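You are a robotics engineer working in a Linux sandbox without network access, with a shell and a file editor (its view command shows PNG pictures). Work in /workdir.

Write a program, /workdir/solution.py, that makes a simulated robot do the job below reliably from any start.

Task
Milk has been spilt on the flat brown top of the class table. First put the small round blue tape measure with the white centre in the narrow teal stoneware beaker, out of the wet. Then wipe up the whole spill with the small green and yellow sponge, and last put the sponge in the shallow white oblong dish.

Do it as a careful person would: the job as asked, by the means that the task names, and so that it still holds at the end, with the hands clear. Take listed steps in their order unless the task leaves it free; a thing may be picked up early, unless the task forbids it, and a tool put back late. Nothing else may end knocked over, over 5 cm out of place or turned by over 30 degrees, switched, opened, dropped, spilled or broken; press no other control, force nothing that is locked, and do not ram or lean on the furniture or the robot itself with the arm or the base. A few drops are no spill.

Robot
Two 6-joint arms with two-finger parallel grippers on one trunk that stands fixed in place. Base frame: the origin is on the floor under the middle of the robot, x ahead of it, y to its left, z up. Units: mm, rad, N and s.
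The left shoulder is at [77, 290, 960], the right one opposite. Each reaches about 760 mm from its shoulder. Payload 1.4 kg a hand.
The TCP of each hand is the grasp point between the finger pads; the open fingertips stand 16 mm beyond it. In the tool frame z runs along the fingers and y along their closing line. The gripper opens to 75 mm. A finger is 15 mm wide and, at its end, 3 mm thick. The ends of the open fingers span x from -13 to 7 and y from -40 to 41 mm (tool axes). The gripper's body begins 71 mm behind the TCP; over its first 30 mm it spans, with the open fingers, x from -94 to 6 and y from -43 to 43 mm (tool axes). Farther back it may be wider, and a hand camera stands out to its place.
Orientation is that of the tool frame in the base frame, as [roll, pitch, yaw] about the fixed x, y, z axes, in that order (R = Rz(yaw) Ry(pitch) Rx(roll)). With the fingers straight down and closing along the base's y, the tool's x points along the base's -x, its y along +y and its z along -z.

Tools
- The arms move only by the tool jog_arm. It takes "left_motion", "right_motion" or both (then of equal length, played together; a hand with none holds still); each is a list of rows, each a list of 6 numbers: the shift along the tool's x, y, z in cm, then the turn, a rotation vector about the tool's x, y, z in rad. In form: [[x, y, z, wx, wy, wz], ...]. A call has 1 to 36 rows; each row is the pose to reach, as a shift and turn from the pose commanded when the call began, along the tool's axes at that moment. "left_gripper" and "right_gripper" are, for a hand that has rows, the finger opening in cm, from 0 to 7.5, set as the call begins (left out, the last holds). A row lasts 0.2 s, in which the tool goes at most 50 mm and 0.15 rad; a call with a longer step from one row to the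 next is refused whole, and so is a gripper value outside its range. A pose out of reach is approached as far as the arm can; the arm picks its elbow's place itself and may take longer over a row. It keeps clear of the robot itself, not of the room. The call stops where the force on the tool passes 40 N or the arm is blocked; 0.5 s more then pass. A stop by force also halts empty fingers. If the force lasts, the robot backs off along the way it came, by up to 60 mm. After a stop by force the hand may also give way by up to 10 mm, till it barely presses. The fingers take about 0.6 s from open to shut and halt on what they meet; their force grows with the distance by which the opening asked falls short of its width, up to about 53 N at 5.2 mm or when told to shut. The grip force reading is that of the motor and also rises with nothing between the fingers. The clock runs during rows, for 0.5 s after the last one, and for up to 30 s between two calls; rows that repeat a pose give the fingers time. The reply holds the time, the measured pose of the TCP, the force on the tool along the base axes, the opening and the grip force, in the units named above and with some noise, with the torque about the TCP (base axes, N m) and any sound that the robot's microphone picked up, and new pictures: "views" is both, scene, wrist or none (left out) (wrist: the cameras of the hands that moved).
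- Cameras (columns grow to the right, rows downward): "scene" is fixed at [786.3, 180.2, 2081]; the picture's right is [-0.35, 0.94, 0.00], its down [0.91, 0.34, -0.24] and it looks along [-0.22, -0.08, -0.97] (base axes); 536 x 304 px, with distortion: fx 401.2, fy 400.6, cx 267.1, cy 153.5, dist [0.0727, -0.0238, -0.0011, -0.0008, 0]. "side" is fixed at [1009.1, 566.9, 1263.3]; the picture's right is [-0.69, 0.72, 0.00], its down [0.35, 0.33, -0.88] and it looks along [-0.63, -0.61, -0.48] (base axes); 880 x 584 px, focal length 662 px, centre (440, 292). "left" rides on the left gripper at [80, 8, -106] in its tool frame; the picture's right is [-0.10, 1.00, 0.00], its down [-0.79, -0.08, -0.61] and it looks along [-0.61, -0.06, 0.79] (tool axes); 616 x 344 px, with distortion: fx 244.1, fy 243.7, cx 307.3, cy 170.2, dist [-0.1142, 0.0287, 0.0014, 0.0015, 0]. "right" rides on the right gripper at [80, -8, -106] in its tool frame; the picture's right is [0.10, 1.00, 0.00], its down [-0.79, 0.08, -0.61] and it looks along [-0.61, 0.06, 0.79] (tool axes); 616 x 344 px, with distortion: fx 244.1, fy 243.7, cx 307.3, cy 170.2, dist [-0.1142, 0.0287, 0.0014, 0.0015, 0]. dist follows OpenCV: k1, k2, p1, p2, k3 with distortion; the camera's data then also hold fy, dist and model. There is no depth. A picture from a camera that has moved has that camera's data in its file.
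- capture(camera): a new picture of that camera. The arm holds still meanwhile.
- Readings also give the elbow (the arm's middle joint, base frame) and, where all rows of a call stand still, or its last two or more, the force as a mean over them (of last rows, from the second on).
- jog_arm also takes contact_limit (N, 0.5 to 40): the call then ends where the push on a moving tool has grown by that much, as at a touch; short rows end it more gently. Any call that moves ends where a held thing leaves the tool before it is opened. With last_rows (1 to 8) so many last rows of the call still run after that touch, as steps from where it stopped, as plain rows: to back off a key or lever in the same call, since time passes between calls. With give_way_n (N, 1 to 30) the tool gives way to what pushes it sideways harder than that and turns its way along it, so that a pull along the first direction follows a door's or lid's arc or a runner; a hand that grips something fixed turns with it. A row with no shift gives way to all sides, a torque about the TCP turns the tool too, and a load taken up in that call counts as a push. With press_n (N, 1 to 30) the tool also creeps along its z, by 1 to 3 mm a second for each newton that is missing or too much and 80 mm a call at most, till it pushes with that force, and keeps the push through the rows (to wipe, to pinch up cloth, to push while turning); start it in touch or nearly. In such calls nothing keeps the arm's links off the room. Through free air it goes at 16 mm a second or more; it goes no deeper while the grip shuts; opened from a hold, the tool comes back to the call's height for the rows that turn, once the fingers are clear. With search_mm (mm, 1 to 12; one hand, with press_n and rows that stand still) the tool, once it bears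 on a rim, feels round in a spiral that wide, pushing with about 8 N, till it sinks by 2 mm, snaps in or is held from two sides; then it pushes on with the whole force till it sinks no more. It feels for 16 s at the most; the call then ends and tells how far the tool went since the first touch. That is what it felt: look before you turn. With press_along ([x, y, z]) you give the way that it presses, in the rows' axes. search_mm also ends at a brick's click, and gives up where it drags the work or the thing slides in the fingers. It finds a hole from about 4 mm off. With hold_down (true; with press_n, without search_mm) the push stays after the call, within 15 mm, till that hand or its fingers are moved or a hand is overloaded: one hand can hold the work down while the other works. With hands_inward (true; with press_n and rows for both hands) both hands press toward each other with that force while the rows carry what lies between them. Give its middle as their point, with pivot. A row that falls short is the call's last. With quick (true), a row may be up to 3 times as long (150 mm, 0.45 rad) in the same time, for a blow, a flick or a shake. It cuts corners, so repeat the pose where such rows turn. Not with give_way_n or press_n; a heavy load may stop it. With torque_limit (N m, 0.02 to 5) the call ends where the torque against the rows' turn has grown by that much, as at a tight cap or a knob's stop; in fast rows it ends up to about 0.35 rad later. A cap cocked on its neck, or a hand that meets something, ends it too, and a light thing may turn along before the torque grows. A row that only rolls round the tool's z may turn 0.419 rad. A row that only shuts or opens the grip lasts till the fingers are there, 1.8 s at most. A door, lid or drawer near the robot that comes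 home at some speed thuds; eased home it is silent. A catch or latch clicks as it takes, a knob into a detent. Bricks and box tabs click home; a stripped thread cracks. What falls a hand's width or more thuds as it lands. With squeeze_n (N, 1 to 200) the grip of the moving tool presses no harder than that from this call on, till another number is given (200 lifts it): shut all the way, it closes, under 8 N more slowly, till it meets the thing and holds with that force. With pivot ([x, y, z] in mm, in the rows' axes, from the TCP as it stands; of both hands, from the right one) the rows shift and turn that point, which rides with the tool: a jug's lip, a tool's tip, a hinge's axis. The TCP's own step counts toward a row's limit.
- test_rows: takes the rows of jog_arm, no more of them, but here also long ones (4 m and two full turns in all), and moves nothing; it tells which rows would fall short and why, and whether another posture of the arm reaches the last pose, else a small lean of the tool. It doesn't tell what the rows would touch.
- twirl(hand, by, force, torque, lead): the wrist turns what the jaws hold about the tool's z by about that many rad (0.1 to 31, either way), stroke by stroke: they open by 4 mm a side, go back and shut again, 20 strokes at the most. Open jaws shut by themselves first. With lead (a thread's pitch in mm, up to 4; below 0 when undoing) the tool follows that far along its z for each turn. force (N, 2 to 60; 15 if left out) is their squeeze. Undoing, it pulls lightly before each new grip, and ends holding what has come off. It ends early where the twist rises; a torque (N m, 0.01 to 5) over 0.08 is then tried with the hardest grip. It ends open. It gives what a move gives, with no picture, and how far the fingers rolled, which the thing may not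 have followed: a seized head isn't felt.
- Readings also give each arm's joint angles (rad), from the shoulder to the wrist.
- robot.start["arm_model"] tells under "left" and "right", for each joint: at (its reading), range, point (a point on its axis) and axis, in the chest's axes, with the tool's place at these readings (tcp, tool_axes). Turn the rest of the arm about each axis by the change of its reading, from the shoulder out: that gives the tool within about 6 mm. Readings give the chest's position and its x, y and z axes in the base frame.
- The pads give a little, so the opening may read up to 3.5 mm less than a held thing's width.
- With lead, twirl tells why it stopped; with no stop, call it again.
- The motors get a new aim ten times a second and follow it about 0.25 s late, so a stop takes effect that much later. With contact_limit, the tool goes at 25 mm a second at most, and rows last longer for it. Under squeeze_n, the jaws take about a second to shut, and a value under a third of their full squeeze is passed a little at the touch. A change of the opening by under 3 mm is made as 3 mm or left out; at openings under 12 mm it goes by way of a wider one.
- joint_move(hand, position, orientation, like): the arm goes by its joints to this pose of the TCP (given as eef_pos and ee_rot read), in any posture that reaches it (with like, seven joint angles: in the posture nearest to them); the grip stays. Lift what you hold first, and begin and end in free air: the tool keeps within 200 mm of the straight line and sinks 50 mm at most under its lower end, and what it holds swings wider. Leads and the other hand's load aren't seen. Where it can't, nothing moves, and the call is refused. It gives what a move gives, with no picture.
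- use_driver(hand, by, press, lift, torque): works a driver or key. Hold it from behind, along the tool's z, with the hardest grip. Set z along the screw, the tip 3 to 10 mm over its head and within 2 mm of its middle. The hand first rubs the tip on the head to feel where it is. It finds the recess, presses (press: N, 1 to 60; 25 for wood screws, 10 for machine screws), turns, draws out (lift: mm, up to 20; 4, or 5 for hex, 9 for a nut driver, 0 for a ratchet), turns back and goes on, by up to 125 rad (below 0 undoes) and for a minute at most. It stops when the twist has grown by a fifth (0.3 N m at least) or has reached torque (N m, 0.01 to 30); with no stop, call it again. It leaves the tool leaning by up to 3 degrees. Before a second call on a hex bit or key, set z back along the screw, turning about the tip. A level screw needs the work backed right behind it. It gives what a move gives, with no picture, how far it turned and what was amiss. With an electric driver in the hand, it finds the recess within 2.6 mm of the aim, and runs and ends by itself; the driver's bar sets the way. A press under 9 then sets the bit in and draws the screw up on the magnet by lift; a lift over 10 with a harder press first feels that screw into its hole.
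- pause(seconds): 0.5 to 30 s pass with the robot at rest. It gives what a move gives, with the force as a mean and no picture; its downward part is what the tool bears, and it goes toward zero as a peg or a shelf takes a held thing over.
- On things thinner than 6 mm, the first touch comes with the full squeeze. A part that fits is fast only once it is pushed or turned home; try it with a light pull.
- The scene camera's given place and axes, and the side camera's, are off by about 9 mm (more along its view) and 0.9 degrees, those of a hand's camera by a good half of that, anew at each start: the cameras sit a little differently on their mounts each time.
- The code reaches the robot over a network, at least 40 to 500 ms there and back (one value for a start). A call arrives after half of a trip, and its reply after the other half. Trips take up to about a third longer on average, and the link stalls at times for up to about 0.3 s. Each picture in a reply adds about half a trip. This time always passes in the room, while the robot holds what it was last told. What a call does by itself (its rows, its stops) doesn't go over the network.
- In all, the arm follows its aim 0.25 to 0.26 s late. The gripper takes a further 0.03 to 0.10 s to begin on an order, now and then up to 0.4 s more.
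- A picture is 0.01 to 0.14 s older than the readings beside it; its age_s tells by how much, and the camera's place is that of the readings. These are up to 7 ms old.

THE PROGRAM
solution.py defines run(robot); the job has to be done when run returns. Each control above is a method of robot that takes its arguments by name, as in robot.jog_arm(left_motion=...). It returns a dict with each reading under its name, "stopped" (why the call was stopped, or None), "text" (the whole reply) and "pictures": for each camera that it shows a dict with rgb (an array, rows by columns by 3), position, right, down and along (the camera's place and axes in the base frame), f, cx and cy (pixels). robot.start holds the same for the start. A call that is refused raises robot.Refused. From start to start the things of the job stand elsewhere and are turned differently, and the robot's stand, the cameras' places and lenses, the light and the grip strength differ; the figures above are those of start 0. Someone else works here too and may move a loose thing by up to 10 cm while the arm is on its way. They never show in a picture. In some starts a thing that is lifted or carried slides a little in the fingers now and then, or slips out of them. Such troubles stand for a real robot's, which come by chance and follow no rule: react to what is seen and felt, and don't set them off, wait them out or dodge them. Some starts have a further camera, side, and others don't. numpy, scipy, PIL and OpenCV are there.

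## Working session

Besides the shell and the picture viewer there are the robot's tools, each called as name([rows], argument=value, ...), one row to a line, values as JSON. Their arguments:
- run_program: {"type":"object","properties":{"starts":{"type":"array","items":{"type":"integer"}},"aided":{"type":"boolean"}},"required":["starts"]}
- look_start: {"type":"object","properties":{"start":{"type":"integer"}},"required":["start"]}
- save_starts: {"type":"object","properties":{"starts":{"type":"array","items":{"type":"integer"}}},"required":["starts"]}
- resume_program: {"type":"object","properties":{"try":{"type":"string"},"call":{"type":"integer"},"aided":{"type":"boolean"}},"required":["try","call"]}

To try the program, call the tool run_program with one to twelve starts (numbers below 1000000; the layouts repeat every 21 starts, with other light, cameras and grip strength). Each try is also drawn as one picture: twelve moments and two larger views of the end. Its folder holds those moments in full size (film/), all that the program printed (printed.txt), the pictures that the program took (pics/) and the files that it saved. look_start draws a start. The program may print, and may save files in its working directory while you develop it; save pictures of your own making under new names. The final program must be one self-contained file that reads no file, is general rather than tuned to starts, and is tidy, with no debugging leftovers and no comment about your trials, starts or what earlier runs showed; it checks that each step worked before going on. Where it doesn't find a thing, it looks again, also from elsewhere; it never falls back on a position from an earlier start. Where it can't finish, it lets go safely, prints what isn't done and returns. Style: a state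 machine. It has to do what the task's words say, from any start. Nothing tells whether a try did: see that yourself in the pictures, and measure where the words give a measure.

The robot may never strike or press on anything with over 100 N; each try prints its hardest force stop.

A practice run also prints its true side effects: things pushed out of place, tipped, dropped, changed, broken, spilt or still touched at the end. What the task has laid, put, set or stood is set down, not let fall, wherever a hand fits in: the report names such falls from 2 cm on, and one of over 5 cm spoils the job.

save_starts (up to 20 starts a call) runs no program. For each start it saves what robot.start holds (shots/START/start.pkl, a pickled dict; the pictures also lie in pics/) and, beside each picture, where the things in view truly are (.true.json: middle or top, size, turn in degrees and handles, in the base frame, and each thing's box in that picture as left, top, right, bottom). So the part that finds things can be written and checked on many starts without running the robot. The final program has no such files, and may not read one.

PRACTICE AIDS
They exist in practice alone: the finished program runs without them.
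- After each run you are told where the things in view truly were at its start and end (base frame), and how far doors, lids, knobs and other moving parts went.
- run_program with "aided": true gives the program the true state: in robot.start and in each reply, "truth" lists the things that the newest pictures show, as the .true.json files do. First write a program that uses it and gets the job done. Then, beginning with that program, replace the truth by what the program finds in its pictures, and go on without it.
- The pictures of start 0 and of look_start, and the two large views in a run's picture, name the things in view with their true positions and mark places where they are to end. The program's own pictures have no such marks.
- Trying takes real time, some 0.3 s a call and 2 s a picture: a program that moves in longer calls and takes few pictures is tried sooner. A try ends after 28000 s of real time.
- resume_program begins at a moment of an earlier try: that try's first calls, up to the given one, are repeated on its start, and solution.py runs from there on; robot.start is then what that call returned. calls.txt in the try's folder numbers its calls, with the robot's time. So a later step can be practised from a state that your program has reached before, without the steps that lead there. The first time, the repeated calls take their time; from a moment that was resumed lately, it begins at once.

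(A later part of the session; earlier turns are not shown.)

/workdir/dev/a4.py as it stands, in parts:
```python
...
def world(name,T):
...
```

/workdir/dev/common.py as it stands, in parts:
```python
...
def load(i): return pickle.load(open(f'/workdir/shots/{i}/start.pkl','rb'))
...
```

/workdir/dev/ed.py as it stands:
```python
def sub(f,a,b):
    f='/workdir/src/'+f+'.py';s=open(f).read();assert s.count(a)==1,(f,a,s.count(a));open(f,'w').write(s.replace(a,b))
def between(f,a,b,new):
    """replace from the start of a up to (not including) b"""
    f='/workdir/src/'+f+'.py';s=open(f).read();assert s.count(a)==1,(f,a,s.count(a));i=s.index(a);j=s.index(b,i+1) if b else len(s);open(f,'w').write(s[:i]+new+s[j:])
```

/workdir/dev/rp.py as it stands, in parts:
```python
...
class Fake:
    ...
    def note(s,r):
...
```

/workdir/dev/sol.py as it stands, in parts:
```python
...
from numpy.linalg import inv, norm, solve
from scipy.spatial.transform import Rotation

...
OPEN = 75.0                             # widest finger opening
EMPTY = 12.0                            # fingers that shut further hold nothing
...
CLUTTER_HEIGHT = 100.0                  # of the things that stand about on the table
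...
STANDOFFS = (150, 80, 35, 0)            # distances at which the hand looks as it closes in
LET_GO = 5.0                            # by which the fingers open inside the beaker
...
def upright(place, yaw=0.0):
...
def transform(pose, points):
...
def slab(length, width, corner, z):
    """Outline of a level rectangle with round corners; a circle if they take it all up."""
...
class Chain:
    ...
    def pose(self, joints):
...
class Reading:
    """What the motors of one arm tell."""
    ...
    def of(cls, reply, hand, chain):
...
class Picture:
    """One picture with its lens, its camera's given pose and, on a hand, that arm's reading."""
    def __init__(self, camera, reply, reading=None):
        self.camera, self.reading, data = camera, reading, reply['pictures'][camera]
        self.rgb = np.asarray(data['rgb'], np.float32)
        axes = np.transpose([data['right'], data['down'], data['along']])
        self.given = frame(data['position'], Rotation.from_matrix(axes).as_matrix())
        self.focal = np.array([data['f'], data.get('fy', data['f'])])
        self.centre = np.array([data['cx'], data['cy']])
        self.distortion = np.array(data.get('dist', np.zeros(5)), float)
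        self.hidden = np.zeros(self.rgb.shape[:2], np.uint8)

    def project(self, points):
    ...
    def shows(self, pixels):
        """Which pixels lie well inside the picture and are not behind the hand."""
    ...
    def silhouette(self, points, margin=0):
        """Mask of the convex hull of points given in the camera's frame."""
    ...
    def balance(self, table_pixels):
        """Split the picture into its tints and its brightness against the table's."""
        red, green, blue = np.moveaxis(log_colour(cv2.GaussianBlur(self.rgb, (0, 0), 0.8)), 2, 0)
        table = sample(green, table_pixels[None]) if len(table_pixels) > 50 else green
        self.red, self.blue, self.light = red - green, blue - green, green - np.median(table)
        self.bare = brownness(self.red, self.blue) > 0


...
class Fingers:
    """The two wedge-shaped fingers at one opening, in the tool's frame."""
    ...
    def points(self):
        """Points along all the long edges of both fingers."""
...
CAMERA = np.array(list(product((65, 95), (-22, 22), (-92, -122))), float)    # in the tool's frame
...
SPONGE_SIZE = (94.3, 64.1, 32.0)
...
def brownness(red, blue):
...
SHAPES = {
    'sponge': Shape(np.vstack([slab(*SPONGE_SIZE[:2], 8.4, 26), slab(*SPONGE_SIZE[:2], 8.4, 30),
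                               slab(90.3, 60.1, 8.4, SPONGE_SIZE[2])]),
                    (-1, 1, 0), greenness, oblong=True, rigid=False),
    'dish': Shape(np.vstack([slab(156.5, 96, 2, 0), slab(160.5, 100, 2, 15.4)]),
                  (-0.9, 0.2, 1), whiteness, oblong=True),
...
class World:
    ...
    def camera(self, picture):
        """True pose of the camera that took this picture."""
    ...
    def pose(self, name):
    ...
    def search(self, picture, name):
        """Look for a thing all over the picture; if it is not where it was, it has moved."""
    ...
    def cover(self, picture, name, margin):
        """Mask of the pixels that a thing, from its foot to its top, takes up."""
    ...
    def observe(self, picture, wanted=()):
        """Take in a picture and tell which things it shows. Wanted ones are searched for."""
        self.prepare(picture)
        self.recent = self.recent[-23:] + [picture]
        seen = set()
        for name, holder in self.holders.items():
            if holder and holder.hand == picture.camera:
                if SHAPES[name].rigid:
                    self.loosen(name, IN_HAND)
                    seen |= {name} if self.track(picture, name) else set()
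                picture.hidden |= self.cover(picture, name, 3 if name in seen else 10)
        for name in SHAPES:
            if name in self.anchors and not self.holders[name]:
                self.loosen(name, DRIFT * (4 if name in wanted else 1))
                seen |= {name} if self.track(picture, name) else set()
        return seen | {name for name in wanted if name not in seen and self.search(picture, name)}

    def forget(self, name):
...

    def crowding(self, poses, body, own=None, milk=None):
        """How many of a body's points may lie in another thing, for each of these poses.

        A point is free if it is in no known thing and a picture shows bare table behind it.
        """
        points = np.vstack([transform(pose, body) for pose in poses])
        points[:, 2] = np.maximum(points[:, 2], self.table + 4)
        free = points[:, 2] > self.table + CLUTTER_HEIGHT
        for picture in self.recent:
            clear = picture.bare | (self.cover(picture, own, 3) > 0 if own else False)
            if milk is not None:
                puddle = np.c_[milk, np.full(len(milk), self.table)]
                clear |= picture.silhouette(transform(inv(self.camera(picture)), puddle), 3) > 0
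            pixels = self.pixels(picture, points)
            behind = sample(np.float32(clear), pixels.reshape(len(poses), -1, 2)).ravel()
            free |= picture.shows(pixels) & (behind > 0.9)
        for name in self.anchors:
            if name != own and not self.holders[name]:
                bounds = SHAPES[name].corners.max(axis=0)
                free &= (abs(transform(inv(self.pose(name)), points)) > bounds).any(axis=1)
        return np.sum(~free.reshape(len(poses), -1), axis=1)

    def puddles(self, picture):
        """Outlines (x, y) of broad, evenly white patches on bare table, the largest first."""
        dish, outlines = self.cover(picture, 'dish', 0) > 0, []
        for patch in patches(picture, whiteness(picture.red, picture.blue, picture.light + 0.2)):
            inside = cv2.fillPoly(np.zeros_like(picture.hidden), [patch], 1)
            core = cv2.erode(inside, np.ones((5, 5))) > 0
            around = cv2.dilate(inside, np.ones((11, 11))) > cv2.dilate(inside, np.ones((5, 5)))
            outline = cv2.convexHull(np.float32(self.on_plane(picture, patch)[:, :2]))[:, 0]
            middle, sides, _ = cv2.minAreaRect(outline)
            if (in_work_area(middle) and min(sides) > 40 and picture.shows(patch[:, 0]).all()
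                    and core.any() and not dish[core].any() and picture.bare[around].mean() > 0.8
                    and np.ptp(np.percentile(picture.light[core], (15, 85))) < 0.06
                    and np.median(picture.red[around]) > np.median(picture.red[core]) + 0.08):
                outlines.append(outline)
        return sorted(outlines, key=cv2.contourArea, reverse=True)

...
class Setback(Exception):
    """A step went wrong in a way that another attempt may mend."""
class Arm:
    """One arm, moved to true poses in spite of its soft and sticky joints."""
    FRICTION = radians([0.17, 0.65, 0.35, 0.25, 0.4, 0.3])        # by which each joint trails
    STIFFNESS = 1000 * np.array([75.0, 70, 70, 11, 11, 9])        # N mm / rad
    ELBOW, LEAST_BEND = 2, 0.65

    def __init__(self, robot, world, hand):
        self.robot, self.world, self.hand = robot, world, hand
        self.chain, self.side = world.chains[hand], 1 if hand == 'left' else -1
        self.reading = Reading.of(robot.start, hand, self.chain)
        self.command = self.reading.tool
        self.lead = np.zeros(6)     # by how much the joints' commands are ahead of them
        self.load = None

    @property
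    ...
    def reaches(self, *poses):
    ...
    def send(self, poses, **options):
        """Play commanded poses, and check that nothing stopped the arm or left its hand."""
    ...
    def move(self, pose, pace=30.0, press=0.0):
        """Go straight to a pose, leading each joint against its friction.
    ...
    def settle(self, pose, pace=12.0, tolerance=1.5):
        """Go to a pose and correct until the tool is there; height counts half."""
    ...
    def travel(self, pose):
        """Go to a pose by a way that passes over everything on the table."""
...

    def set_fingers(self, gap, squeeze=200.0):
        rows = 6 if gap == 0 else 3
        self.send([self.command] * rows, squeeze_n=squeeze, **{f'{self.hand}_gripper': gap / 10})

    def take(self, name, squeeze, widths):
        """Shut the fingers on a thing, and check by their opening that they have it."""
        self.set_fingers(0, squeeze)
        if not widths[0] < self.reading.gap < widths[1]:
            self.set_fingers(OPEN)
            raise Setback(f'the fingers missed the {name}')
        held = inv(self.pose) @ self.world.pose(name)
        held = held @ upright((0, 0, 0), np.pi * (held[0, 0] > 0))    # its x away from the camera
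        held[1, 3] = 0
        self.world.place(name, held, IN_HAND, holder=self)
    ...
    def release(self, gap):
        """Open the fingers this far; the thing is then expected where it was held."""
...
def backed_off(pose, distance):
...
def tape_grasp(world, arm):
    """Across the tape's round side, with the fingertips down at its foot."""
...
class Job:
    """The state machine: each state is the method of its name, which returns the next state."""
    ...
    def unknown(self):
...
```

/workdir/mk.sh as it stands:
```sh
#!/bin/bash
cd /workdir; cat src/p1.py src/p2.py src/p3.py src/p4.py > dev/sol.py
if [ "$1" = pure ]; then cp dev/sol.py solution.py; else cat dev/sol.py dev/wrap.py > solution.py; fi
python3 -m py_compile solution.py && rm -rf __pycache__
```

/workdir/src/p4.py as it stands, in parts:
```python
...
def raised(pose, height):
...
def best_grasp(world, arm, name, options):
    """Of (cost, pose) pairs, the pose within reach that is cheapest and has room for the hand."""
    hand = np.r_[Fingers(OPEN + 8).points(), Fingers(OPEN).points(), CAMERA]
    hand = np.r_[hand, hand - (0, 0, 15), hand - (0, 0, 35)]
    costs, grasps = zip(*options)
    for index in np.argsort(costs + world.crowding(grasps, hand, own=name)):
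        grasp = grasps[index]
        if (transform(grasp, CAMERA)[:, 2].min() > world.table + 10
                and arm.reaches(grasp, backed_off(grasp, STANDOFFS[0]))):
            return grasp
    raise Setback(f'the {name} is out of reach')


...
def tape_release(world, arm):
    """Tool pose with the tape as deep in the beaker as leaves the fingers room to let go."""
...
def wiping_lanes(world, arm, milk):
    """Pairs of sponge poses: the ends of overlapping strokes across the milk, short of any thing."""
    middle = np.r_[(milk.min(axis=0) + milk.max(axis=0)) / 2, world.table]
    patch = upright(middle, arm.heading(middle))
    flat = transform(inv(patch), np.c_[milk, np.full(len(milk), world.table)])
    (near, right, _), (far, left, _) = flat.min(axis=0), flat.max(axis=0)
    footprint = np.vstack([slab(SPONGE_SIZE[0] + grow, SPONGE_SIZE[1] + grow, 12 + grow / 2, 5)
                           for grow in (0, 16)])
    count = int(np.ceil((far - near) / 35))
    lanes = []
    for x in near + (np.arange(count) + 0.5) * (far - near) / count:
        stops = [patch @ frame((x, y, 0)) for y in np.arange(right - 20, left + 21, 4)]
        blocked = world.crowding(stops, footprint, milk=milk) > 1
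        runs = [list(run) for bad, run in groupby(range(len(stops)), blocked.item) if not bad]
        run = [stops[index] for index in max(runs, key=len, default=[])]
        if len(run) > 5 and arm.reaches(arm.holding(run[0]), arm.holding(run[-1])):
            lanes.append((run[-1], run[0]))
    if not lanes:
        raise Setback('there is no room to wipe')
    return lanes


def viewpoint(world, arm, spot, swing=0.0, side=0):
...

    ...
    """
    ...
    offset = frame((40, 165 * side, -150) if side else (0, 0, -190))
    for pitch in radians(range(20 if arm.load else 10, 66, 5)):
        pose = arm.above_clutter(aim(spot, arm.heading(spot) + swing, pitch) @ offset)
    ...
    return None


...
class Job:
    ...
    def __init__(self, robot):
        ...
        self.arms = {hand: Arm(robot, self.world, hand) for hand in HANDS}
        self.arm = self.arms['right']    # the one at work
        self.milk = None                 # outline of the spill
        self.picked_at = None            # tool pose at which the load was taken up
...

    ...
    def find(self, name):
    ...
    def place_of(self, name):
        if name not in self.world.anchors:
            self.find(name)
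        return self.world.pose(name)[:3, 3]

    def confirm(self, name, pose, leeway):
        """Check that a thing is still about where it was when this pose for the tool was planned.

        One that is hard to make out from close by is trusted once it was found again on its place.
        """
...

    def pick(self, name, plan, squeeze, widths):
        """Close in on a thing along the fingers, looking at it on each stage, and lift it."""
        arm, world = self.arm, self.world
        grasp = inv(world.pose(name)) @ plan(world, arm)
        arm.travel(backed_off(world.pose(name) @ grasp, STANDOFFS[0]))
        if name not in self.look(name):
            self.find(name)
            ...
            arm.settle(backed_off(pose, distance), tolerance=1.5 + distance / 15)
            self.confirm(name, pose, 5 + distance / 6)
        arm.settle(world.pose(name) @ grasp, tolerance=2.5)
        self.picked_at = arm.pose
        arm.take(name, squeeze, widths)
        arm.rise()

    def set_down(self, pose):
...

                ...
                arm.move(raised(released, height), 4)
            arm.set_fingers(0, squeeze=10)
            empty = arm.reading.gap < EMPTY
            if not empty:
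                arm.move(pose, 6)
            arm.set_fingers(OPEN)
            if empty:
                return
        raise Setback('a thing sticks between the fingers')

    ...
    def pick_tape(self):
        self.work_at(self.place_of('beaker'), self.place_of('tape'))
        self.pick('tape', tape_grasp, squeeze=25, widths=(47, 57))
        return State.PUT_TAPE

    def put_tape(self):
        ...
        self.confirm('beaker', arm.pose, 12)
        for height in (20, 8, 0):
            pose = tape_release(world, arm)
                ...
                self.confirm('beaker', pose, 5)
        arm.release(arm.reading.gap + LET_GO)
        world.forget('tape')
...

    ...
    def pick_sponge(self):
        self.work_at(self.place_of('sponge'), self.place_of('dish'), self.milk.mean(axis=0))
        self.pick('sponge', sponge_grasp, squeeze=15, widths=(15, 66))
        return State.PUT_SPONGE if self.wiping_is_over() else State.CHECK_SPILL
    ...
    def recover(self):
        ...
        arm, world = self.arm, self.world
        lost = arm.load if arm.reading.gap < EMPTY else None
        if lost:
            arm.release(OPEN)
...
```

View /workdir/dev/m.png

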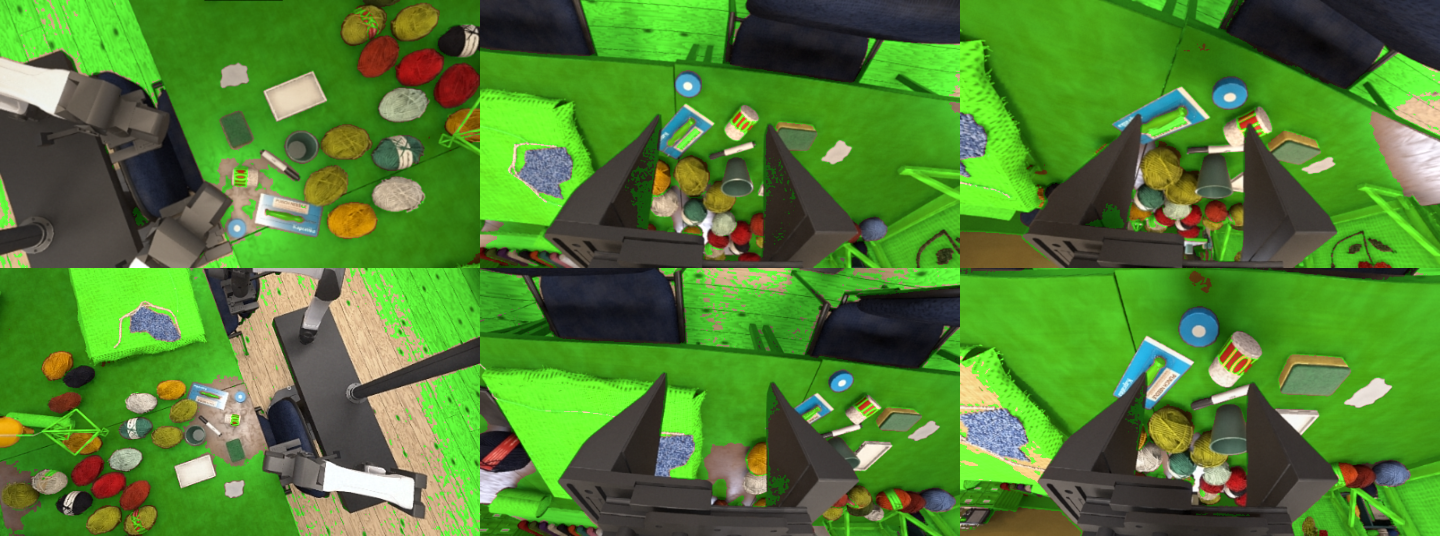

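```bash
cd /workdir/dev && cp sol.py sol_017.py && python3 - <<'E'
from ed import *
sub('p1',"from scipy.spatial.transform","from scipy import ndimage\nfrom scipy.spatial.transform")
sub('p1',"        self.bare = brownness(self.red, self.blue) > 0\n","""        regions = ndimage.label(ndimage.binary_opening(brownness(self.red, self.blue) > 0, iterations=2))[0]
        self.bare = (regions > 0) & (np.bincount(regions.ravel())[regions] > 300)
""")
sub('p1',"""        self.hidden = np.zeros(self.rgb.shape[:2], np.uint8)
""","""        self.hidden = np.zeros(self.rgb.shape[:2], np.uint8)    # by the hand and its load
        self.masks = {}                                         # of the things that it shows
""")
sub('p2',"""        return seen | {name for name in wanted if name not in seen and self.search(picture, name)}
""","""        seen |= {name for name in wanted if name not in seen and self.search(picture, name)}
        picture.masks = {name: self.cover(picture, name, 3) for name in seen}
        return seen
""")
between('p2',"    def crowding(","    def puddles(",'''    def vacant(self, points, own, milk):
        """Which points lie in no known thing and have bare table behind them in some picture."""
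        free = np.zeros(len(points), bool)
        for picture in self.recent:
            clear = picture.bare | picture.masks.get(own, False)
            if milk is not None:
                puddle = np.c_[milk, np.full(len(milk), self.table)]
                clear |= picture.silhouette(transform(inv(self.camera(picture)), puddle), 3)
            pixels = self.pixels(picture, points[~free])
            column, row = pixels.round().astype(int).clip(0, np.subtract(clear.shape[::-1], 1)).T
            free[~free] = picture.shows(pixels) & (clear[row, column] > 0)
        for name in self.anchors:
            if name != own and not self.holders[name]:
                bounds = SHAPES[name].corners.max(axis=0)
                free &= (abs(transform(inv(self.pose(name)), points)) > bounds).any(axis=1)
        return free

    def clearance(self, points, own=None, milk=None, cell=4.0):
        """How far these points keep from whatever may stand on the table, but own and the milk."""
        low, high = points.min(axis=(0, 1)) - 30, points.max(axis=(0, 1)) + 30
        low[2], high[2] = self.table + cell, min(high[2], self.table + CLUTTER_HEIGHT)
        grid = np.stack(np.meshgrid(*map(np.arange, low, high, [cell] * 3), indexing='ij'), axis=3)
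        free = self.vacant(grid.reshape(-1, 3), own, milk).reshape(grid.shape[:3])
        free = np.pad(ndimage.maximum_filter(free, 2), 1, mode='edge')
        free[0, 0, -1] = False
        distances = cell * ndimage.distance_transform_edt(free)
        cells = np.moveaxis((points - low) / cell + 1, 2, 0)
        return (ndimage.map_coordinates(distances, cells, order=1, mode='nearest')
                + np.maximum(points[..., 2] - high[2], 0))

''')
E
cd .. && ./mk.sh && cd dev && cat > t12.py <<'E'
from rp import *
import sys,io,contextlib,pickle
def truth_pen(world,R,pose):
    t=R.T['cotton reel'];off=world.pose('tape')[:3,3]+(0,0,8)-R.T['tape measure']['centre']
    c=np.array(t['centre'])+off;F=upright(c,radians(-25))
    P=transform(inv(F)@pose,Fingers(OPEN).points());r=np.hypot(P[:,1],P[:,2])-23;a=abs(P[:,0])-35
    return np.where((r>0)&(a>0),np.hypot(r,a),np.maximum(r,a)).min()
OUT={}
def go(run):
    RR=[None]
    def bg(world,arm,name,options):
        if name!='tape': raise End
        hand=np.r_[Fingers(OPEN).points(),CAMERA];pts=np.array([transform(p,hand) for _,p in options]);t=time.time()
        d=world.clearance(pts,own=name)
        OUT[run]=dict(t=time.time()-t,d=d,z=pts[...,2]-world.table,cost=np.array([c for c,_ in options]),true=np.array([truth_pen(world,RR[0],p) for _,p in options]),reach=np.array([arm.reaches(p,backed_off(p,150)) for _,p in options]))
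        return options[36][1]
    sol.best_grasp=bg
    def hook(job,R,p): RR[0]=R
    with contextlib.redirect_stdout(io.StringIO()):
        # feed the recorded pictures up to the tape's last planning look
        L=pickle.load(open(f'/workdir/runs/{run}/calls.pkl','rb'));R=Fake(L);job=Job(R);w=job.world;RR[0]=R
        w.observe(Picture('scene',R.start),job.unknown())
        for h,a in job.arms.items(): w.observe(Picture(h,R.start,a.reading),job.unknown())
        take=[i for i,(n,k,r) in enumerate(L) if k.get('right_gripper')==0][0]
        looks=[i for i,(n,k,r) in enumerate(L[:take]) if k.get('views')=='wrist'][:-3]
        for i in looks:
            r=L[i][2];R.note(r);a=job.arms['right'];a.reading=Reading.of(r,'right',a.chain)
            w.observe(Picture('right',r,a.reading),['tape']+job.unknown())
        for n,k,r in L: R.T.update({t['name']:t for t in r.get('truth',[]) if t['name']=='cotton reel' and 'cotton reel' not in R.T})
        tape_grasp(w,job.arms['right'])
for r in sys.argv[1:]:
    go(r);o=OUT[r]
    print(r[4:],f"{o['t']:.1f}s",' '.join(f"{o['d'][i][o['z'][i]<45].min():.0f},{o['d'][i].min():.0f}/{o['true'][i]:.0f}" for i in range(0,78,6)))
pickle.dump(OUT,open('t12.pkl','wb'))
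E
python3 t12.py 015_start7 015_start9 016_start18 016_start20 017_start35 017_start52 014_start2 017_start36 017_start21 017_start19
```

```text
start7 0.1s 6,3/-2 7,7/-5 3,0/-4 8,0/-2 8,0/-3 5,0/-2 9,0/6 11,11/16 10,10/26 8,8/22 8,1/12 3,0/4 9,6/-1
start9 0.1s 19,14/-4 19,16/-5 19,19/-7 27,27/0 36,34/10 40,36/21 42,41/31 37,33/28 27,22/18 21,14/8 24,20/-1 19,19/-8 16,5/-4
start18 0.1s 4,4/-0 13,3/-5 5,5/-5 6,5/4 15,0/14 26,0/25 29,0/35 24,0/29 19,19/19 18,18/9 11,11/-0 4,4/-7 6,6/-1
start20 0.1s 10,10/19 16,13/18 26,0/25 25,1/21 25,4/22 34,8/32 30,11/42 29,12/53 28,10/54 17,12/44 10,10/34 14,14/26 11,11/21
start35 0.1s 14,10/5 10,10/2 7,1/3 13,0/5 10,0/4 11,0/6 12,0/15 16,3/25 8,6/35 10,10/29 18,18/19 16,11/12 16,16/7
start52 0.1s 5,5/4 4,3/1 1,0/1 0,0/4 3,1/3 0,0/4 0,0/9 0,0/20 0,0/30 0,0/29 6,2/19 2,0/11 9,6/6
start2 0.1s 17,16/-1 11,11/-1 21,21/2 17,16/-1 16,14/5 26,24/15 32,29/25 37,23/35 30,26/32 27,24/22 23,18/12 25,25/5 18,15/0
start36 0.1s 9,9/62 9,2/58 13,0/57 22,0/62 32,0/61 40,0/60 30,0/64 22,0/74 16,0/86 9,6/92 9,9/80 9,9/70 12,11/64
start21 0.1s 35,24/53 42,33/49 53,47/50 63,57/56 66,66/52 56,55/53 46,45/60 36,30/72 31,23/82 33,30/82 31,31/70 29,24/61 33,26/55
start19 0.1s 8,4/78 16,16/71 12,11/68 14,8/69 24,17/75 35,27/71 45,36/72 48,44/77 38,38/88 28,28/99 19,19/99 12,10/87 13,9/78
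```

```bash
cd /workdir/dev && python3 - <<'E'
from ed import *
between('p2',"    def clearance(","    def puddles(",'''    def clearance(self, poses, body, own=None, milk=None, cell=4.0):
        """How far a body in each of these poses keeps from all things but own and the milk."""
        points = np.array([transform(pose, body) for pose in poses])
        low, high = points.min(axis=(0, 1)) - 40, points.max(axis=(0, 1)) + 40
        low[2], high[2] = self.table + cell, min(high[2], self.table + CLUTTER_HEIGHT)
        grid = np.stack(np.meshgrid(*map(np.arange, low, high, [cell] * 3), indexing='ij'), axis=3)
        free = self.vacant(grid.reshape(-1, 3), own, milk).reshape(grid.shape[:3])
        free = ndimage.grey_closing(free, 2)
        free[[0, -1]] = free[:, [0, -1]] = False
        distances = ndimage.map_coordinates(cell * ndimage.distance_transform_edt(free),
                                            ((points - low) / cell).T, order=1, mode='nearest').T
        return np.min(distances + np.maximum(points[..., 2] - high[2], 0), axis=1)

''')
between('p4',"    hand = np.r_[Fingers(OPEN + 8)","        grasp = grasps[index]",'''    costs, grasps = zip(*options)
    fingers = Fingers(OPEN).points()
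    for part, weight in ((fingers[fingers[:, 2] > -30], 25), (np.r_[fingers, CAMERA], 8)):
        clearance = world.clearance(grasps, np.r_[part, part - (0, 0, 15)], own=name)
        costs = costs + weight * np.exp(-clearance / 10)
    for index in np.argsort(costs):
''')
between('p4',"    footprint = np.vstack([slab","    count = int(np.ceil((far","""    footprint = slab(*SPONGE_SIZE[:2], 10, 6)
""")
sub('p4',"world.crowding(stops, footprint, milk=milk) > 1","world.clearance(stops, footprint, milk=milk) < 9")
sub('p4',"range(20 if arm.load else 10, 66, 5)","range(20 if arm.load else -10, 66, 5)")
between('p4',"        grasp = inv(world.pose(name)) @ plan(world, arm)\n        arm.travel(backed_off(world.pose(name) @ grasp, STANDOFFS[0]))\n        if name not in","            self.confirm(name, pose, 5 +","""        self.find(name)
        grasp = inv(world.pose(name)) @ plan(world, arm)
        arm.travel(backed_off(world.pose(name) @ grasp, STANDOFFS[0]))
        for distance in STANDOFFS:
            pose = world.pose(name) @ grasp
            arm.settle(backed_off(pose, distance), tolerance=1.5 + distance / 15)
""")
between('p4',"        for height in (20, 8, 0):","        arm.release(arm.reading.gap + LET_GO)","""        arm.settle(raised(tape_release(world, arm), 22), pace=6)
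        self.confirm('beaker', arm.pose, 5)
        pose = tape_release(world, arm)
        for height in (11, 1):
            arm.move(raised(pose, height), 5)
        self.confirm('beaker', pose, 5)
""")
sub('p3',"""    def set_fingers(self, gap, squeeze=200.0):
        rows = 6 if gap == 0 else 3
        self.send([self.command] * rows, squeeze_n=squeeze, **{f'{self.hand}_gripper': gap / 10})

    def take(self, name, squeeze, widths):
        \"\"\"Shut the fingers on a thing, and check by their opening that they have it.\"\"\"
        self.set_fingers(0, squeeze)
        if not widths[0] < self.reading.gap < widths[1]:
""","""    def set_fingers(self, gap, squeeze=200.0):
        rows = 6 if gap == 0 else 3
        self.send([self.command] * rows, squeeze_n=squeeze, **{f'{self.hand}_gripper': gap / 10})

    def grip(self, name):
        \"\"\"Shut the fingers as hard as suits this thing, and tell whether they have it.\"\"\"
        squeeze, narrowest, widest = self.GRIPS[name]
        self.set_fingers(0, squeeze)
        return narrowest < self.reading.gap < widest

    def take(self, name):
        if not self.grip(name):
""")
sub('p3',"    ELBOW, LEAST_BEND = 2, 0.65\n","    ELBOW, LEAST_BEND = 2, 0.65\n    GRIPS = {'tape': (25, 47, 57), 'sponge': (15, EMPTY, 66)}     # squeeze, and range of opening\n")
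sub('p4',"def pick(self, name, plan, squeeze, widths):","def pick(self, name, plan):")
sub('p4',"arm.take(name, squeeze, widths)","arm.take(name)")
sub('p4',", squeeze=25, widths=(47, 57))",")")
sub('p4',", squeeze=15, widths=(15, 66))",")")
sub('p4',"""        arm = self.arm
        arm.settle(raised(pose, 14))""","""        arm, name = self.arm, self.arm.load
        arm.settle(raised(pose, 14))""")
sub('p4',"""            arm.set_fingers(0, squeeze=10)
            empty = arm.reading.gap < EMPTY
            if not empty:
                arm.move(pose, 6)
            arm.set_fingers(OPEN)
            if empty:
                return
        raise Setback('a thing sticks between the fingers')""","""            stuck = arm.grip(name)
            if stuck:
                arm.move(pose, 6)
            arm.set_fingers(OPEN)
            if not stuck:
                return
        raise Setback(f'the {name} sticks between the fingers')""")
sub('p4',"""        lost = arm.load if arm.reading.gap < EMPTY else None
""","""        if arm.load and arm.reading.gap > EMPTY:
            arm.grip(arm.load)
        lost = arm.load if arm.reading.gap <= EMPTY else None
""")
E
cd .. && ./mk.sh; grep -n "def recover" -A24 src/p4.py
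```

```text
416:    def recover(self):
417-        """Get the hand clear, see what it still has, and go on with the first step not done."""
418-        arm, world = self.arm, self.world
419-        if arm.load and arm.reading.gap > EMPTY:
420-            arm.grip(arm.load)
421-        lost = arm.load if arm.reading.gap <= EMPTY else None
422-        if lost:
423-            arm.release(OPEN)
424-            world.place(lost, upright(world.pose(lost)[:3, 3] * (1, 1, 0), yaw_of(world.pose(lost))), FALLEN)
425-        arm.rise()
426-        if not arm.load and arm.reading.gap < OPEN - 3:
427-            arm.set_fingers(OPEN)
428-        if 'tape' not in self.done:
429-            if arm.load:
430-                return State.PUT_TAPE
431-            return State.CHECK_TAPE if lost or 'tape' not in world.anchors else State.PICK_TAPE
432-        if self.milk is None:
433-            return State.FIND_SPILL
434-        if not arm.load:
435-            if lost:
436-                self.find('sponge')
437-            return State.PICK_SPONGE
438-        return State.PUT_SPONGE if self.wiping_is_over() else State.CHECK_SPILL
439-
440-    def give_up(self):
```

run_program(starts=[7,9,35,52], aided=true)

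```text
start 7: the program crashed; ended at 126 s after 69 calls; force stops 0; side effects: sponge is still touched; sponge was laid on the spill, not wiped over it; picture: runs/018_start7/film.png
truly, at the start (base frame, mm): tape measure middle [411.0, -158.0, 748.0], turned 11.0 degrees; stoneware beaker middle [650.0, -50.0, 783.0], turned 0.0 degrees; sponge middle [510.0, 70.0, 756.0]; wool soap dish top [710.0, 100.0, 746.0], turned 0.0 degrees; cotton reel middle [479.0, -67.0, 763.0], turned -25.0 degrees; marker pen middle [585.0, -73.0, 749.0], turned -60.0 degrees; punch needle pack middle [552.0, -211.0, 752.0], turned -35.0 degrees
truly, at the end (base frame, mm): tape measure middle [650.0, -50.0, 760.0], turned 3.0 degrees; stoneware beaker middle [650.0, -50.0, 783.0], turned 0.0 degrees; sponge middle [513.0, 403.0, 875.0]; wool soap dish top [710.0, 100.0, 746.0], turned 0.0 degrees; punch needle pack middle [552.0, -211.0, 752.0], turned -35.0 degrees; cotton reel middle [479.0, -67.0, 763.0], turned -25.0 degrees; wool soap dish middle [710.0, 100.0, 748.0], turned 0.0 degrees; yarn ball middle [699.0, -285.0, 780.0], turned -15.0 degrees; yarn ball middle [674.0, -175.0, 780.0], turned 10.0 degrees; marker pen middle [585.0, -73.0, 749.0], turned -60.0 degrees
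truly, parts that move: straw mobile turns from -90 (shut) to 90 (open) degrees: 0 at the start, 0 to 0 on the way, 0 at the end
PICK_TAPE: the tape is not seen where it was
70 calls 125.5
Traceback (most recent call last):
  File "solution.py", line 1292, in run
    try: _run(r)
         ~~~~^^^
  File "solution.py", line 1276, in run
    Job(robot).run()
    ~~~~~~~~~~~~~~^^
  File "solution.py", line 1001, in run
    state = getattr(self, state.name.lower())()
  File "solution.py", line 1191, in wipe
    lanes = wiping_lanes(self.world, arm, self.milk)
  File "solution.py", line 929, in wiping_lanes
    blocked = world.clearance(stops, footprint, milk=milk) < 9
              ~~~~~~~~~~~~~~~^^^^^^^^^^^^^^^^^^^^^^^^^^^^^
  File "solution.py", line 654, in clearance
    free = self.vacant(grid.reshape(-1, 3), own, milk).reshape(grid.shape[:3])
           ~~~~~~~~~~~^^^^^^^^^^^^^^^^^^^^^^^^^^^^^^^^
  File "solution.py", line 638, in vacant
    clear |= picture.silhouette(transform(inv(self.camera(picture)), puddle), 3)
numpy._core._exceptions._UFuncOutputCastingError: Cannot cast ufunc 'bitwise_or' output from dtype('uint8') to dtype('bool') with casting rule 'same_kind'

start 9: the program crashed; ended at 128 s after 66 calls; force stops 0; side effects: sponge is still touched; sponge was laid on the spill, not wiped over it; picture: runs/018_start9/film.png
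truly, at the start (base frame, mm): tape measure middle [391.0, -162.0, 748.0], turned 97.0 degrees; stoneware beaker middle [650.0, -50.0, 783.0], turned 0.0 degrees; sponge middle [510.0, 70.0, 756.0]; wool soap dish top [710.0, 100.0, 746.0], turned 0.0 degrees; cotton reel middle [479.0, -67.0, 763.0], turned -25.0 degrees; punch needle pack middle [552.0, -211.0, 752.0], turned -35.0 degrees; marker pen middle [585.0, -73.0, 749.0], turned -60.0 degrees; yarn ball middle [674.0, -175.0, 780.0], turned 10.0 degrees
truly, at the end (base frame, mm): tape measure middle [650.0, -50.0, 761.0], turned 140.0 degrees; stoneware beaker middle [650.0, -50.0, 783.0], turned 0.0 degrees; sponge middle [508.0, 404.0, 873.0]; wool soap dish top [710.0, 100.0, 746.0], turned 0.0 degrees; punch needle pack middle [552.0, -211.0, 752.0], turned -35.0 degrees; cotton reel middle [479.0, -67.0, 763.0], turned -25.0 degrees; wool soap dish middle [710.0, 100.0, 748.0], turned 0.0 degrees; yarn ball middle [699.0, -285.0, 780.0], turned -15.0 degrees; yarn ball middle [674.0, -175.0, 780.0], turned 10.0 degrees; marker pen middle [585.0, -73.0, 749.0], turned -60.0 degrees
truly, parts that move: straw mobile turns from -90 (shut) to 90 (open) degrees: 0 at the start, 0 to 0 on the way, 0 at the end
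PUT_TAPE: the beaker is not seen where it was
67 calls 128.1
Traceback (most recent call last):
  File "solution.py", line 1292, in run
    try: _run(r)
         ~~~~^^^
  File "solution.py", line 1276, in run
    Job(robot).run()
    ~~~~~~~~~~~~~~^^
  File "solution.py", line 1001, in run
    state = getattr(self, state.name.lower())()
  File "solution.py", line 1191, in wipe
    lanes = wiping_lanes(self.world, arm, self.milk)
  File "solution.py", line 929, in wiping_lanes
    blocked = world.clearance(stops, footprint, milk=milk) < 9
              ~~~~~~~~~~~~~~~^^^^^^^^^^^^^^^^^^^^^^^^^^^^^
  File "solution.py", line 654, in clearance
    free = self.vacant(grid.reshape(-1, 3), own, milk).reshape(grid.shape[:3])
           ~~~~~~~~~~~^^^^^^^^^^^^^^^^^^^^^^^^^^^^^^^^
  File "solution.py", line 638, in vacant
    clear |= picture.silhouette(transform(inv(self.camera(picture)), puddle), 3)
numpy._core._exceptions._UFuncOutputCastingError: Cannot cast ufunc 'bitwise_or' output from dtype('uint8') to dtype('bool') with casting rule 'same_kind'

start 35: the program crashed; ended at 101 s after 53 calls; force stops 0; side effects: sponge is still touched; sponge was laid on the spill, not wiped over it; picture: runs/018_start35/film.png
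truly, at the start (base frame, mm): tape measure middle [406.0, -180.0, 748.0], turned -39.0 degrees; stoneware beaker middle [650.0, -50.0, 783.0], turned 0.0 degrees; sponge middle [510.0, 70.0, 756.0]; wool soap dish top [710.0, 100.0, 746.0], turned 0.0 degrees; cotton reel middle [479.0, -67.0, 763.0], turned -25.0 degrees; punch needle pack middle [552.0, -211.0, 752.0], turned -35.0 degrees
truly, at the end (base frame, mm): tape measure middle [650.0, -50.0, 760.0], turned -24.0 degrees; stoneware beaker middle [650.0, -50.0, 783.0], turned 0.0 degrees; sponge middle [516.0, 400.0, 869.0]; wool soap dish top [710.0, 100.0, 746.0], turned 0.0 degrees; punch needle pack middle [552.0, -211.0, 752.0], turned -35.0 degrees; cotton reel middle [479.0, -67.0, 763.0], turned -25.0 degrees; wool soap dish middle [710.0, 100.0, 748.0], turned 0.0 degrees; yarn ball middle [699.0, -285.0, 780.0], turned -15.0 degrees; yarn ball middle [674.0, -175.0, 780.0], turned 10.0 degrees; marker pen middle [585.0, -73.0, 749.0], turned -60.0 degrees
truly, parts that move: straw mobile turns from -90 (shut) to 90 (open) degrees: 0 at the start, 0 to 0 on the way, 0 at the end
54 calls 101.1
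Traceback (most recent call last):
  File "solution.py", line 1292, in run
    try: _run(r)
         ~~~~^^^
  File "solution.py", line 1276, in run
    Job(robot).run()
    ~~~~~~~~~~~~~~^^
  File "solution.py", line 1001, in run
    state = getattr(self, state.name.lower())()
  File "solution.py", line 1191, in wipe
    lanes = wiping_lanes(self.world, arm, self.milk)
  File "solution.py", line 929, in wiping_lanes
    blocked = world.clearance(stops, footprint, milk=milk) < 9
              ~~~~~~~~~~~~~~~^^^^^^^^^^^^^^^^^^^^^^^^^^^^^
  File "solution.py", line 654, in clearance
    free = self.vacant(grid.reshape(-1, 3), own, milk).reshape(grid.shape[:3])
           ~~~~~~~~~~~^^^^^^^^^^^^^^^^^^^^^^^^^^^^^^^^
  File "solution.py", line 638, in vacant
    clear |= picture.silhouette(transform(inv(self.camera(picture)), puddle), 3)
numpy._core._exceptions._UFuncOutputCastingError: Cannot cast ufunc 'bitwise_or' output from dtype('uint8') to dtype('bool') with casting rule 'same_kind'

start 52: the program crashed; ended at 116 s after 69 calls; force stops 0; side effects: sponge is still touched; sponge was laid on the spill, not wiped over it; picture: runs/018_start52/film.png
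truly, at the start (base frame, mm): tape measure middle [404.0, -189.0, 748.0], turned 96.0 degrees; stoneware beaker middle [650.0, -50.0, 783.0], turned 0.0 degrees; sponge middle [510.0, 70.0, 756.0]; wool soap dish top [710.0, 100.0, 746.0], turned 0.0 degrees; cotton reel middle [479.0, -67.0, 763.0], turned -25.0 degrees; punch needle pack middle [552.0, -211.0, 752.0], turned -35.0 degrees; marker pen middle [585.0, -73.0, 749.0], turned -60.0 degrees; yarn ball middle [674.0, -175.0, 780.0], turned 10.0 degrees
truly, at the end (base frame, mm): tape measure middle [650.0, -50.0, 761.0], turned 92.0 degrees; stoneware beaker middle [650.0, -50.0, 783.0], turned 0.0 degrees; sponge middle [519.0, 400.0, 869.0]; wool soap dish top [710.0, 100.0, 746.0], turned 0.0 degrees; punch needle pack middle [552.0, -211.0, 752.0], turned -35.0 degrees; cotton reel middle [479.0, -67.0, 763.0], turned -25.0 degrees; wool soap dish middle [710.0, 100.0, 748.0], turned 0.0 degrees; yarn ball middle [699.0, -285.0, 780.0], turned -15.0 degrees; yarn ball middle [674.0, -175.0, 780.0], turned 10.0 degrees; marker pen middle [585.0, -73.0, 749.0], turned -60.0 degrees
truly, parts that move: straw mobile turns from -90 (shut) to 90 (open) degrees: 0 at the start, 0 to 0 on the way, 0 at the end
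PUT_TAPE: the beaker is not seen where it was
70 calls 116.3
Traceback (most recent call last):
  File "solution.py", line 1292, in run
    try: _run(r)
         ~~~~^^^
  File "solution.py", line 1276, in run
    Job(robot).run()
    ~~~~~~~~~~~~~~^^
  File "solution.py", line 1001, in run
    state = getattr(self, state.name.lower())()
  File "solution.py", line 1191, in wipe
    lanes = wiping_lanes(self.world, arm, self.milk)
  File "solution.py", line 929, in wiping_lanes
    blocked = world.clearance(stops, footprint, milk=milk) < 9
              ~~~~~~~~~~~~~~~^^^^^^^^^^^^^^^^^^^^^^^^^^^^^
  File "solution.py", line 654, in clearance
    free = self.vacant(grid.reshape(-1, 3), own, milk).reshape(grid.shape[:3])
           ~~~~~~~~~~~^^^^^^^^^^^^^^^^^^^^^^^^^^^^^^^^
  File "solution.py", line 638, in vacant
    clear |= picture.silhouette(transform(inv(self.camera(picture)), puddle), 3)
numpy._core._exceptions._UFuncOutputCastingError: Cannot cast ufunc 'bitwise_or' output from dtype('uint8') to dtype('bool') with casting rule 'same_kind'
```

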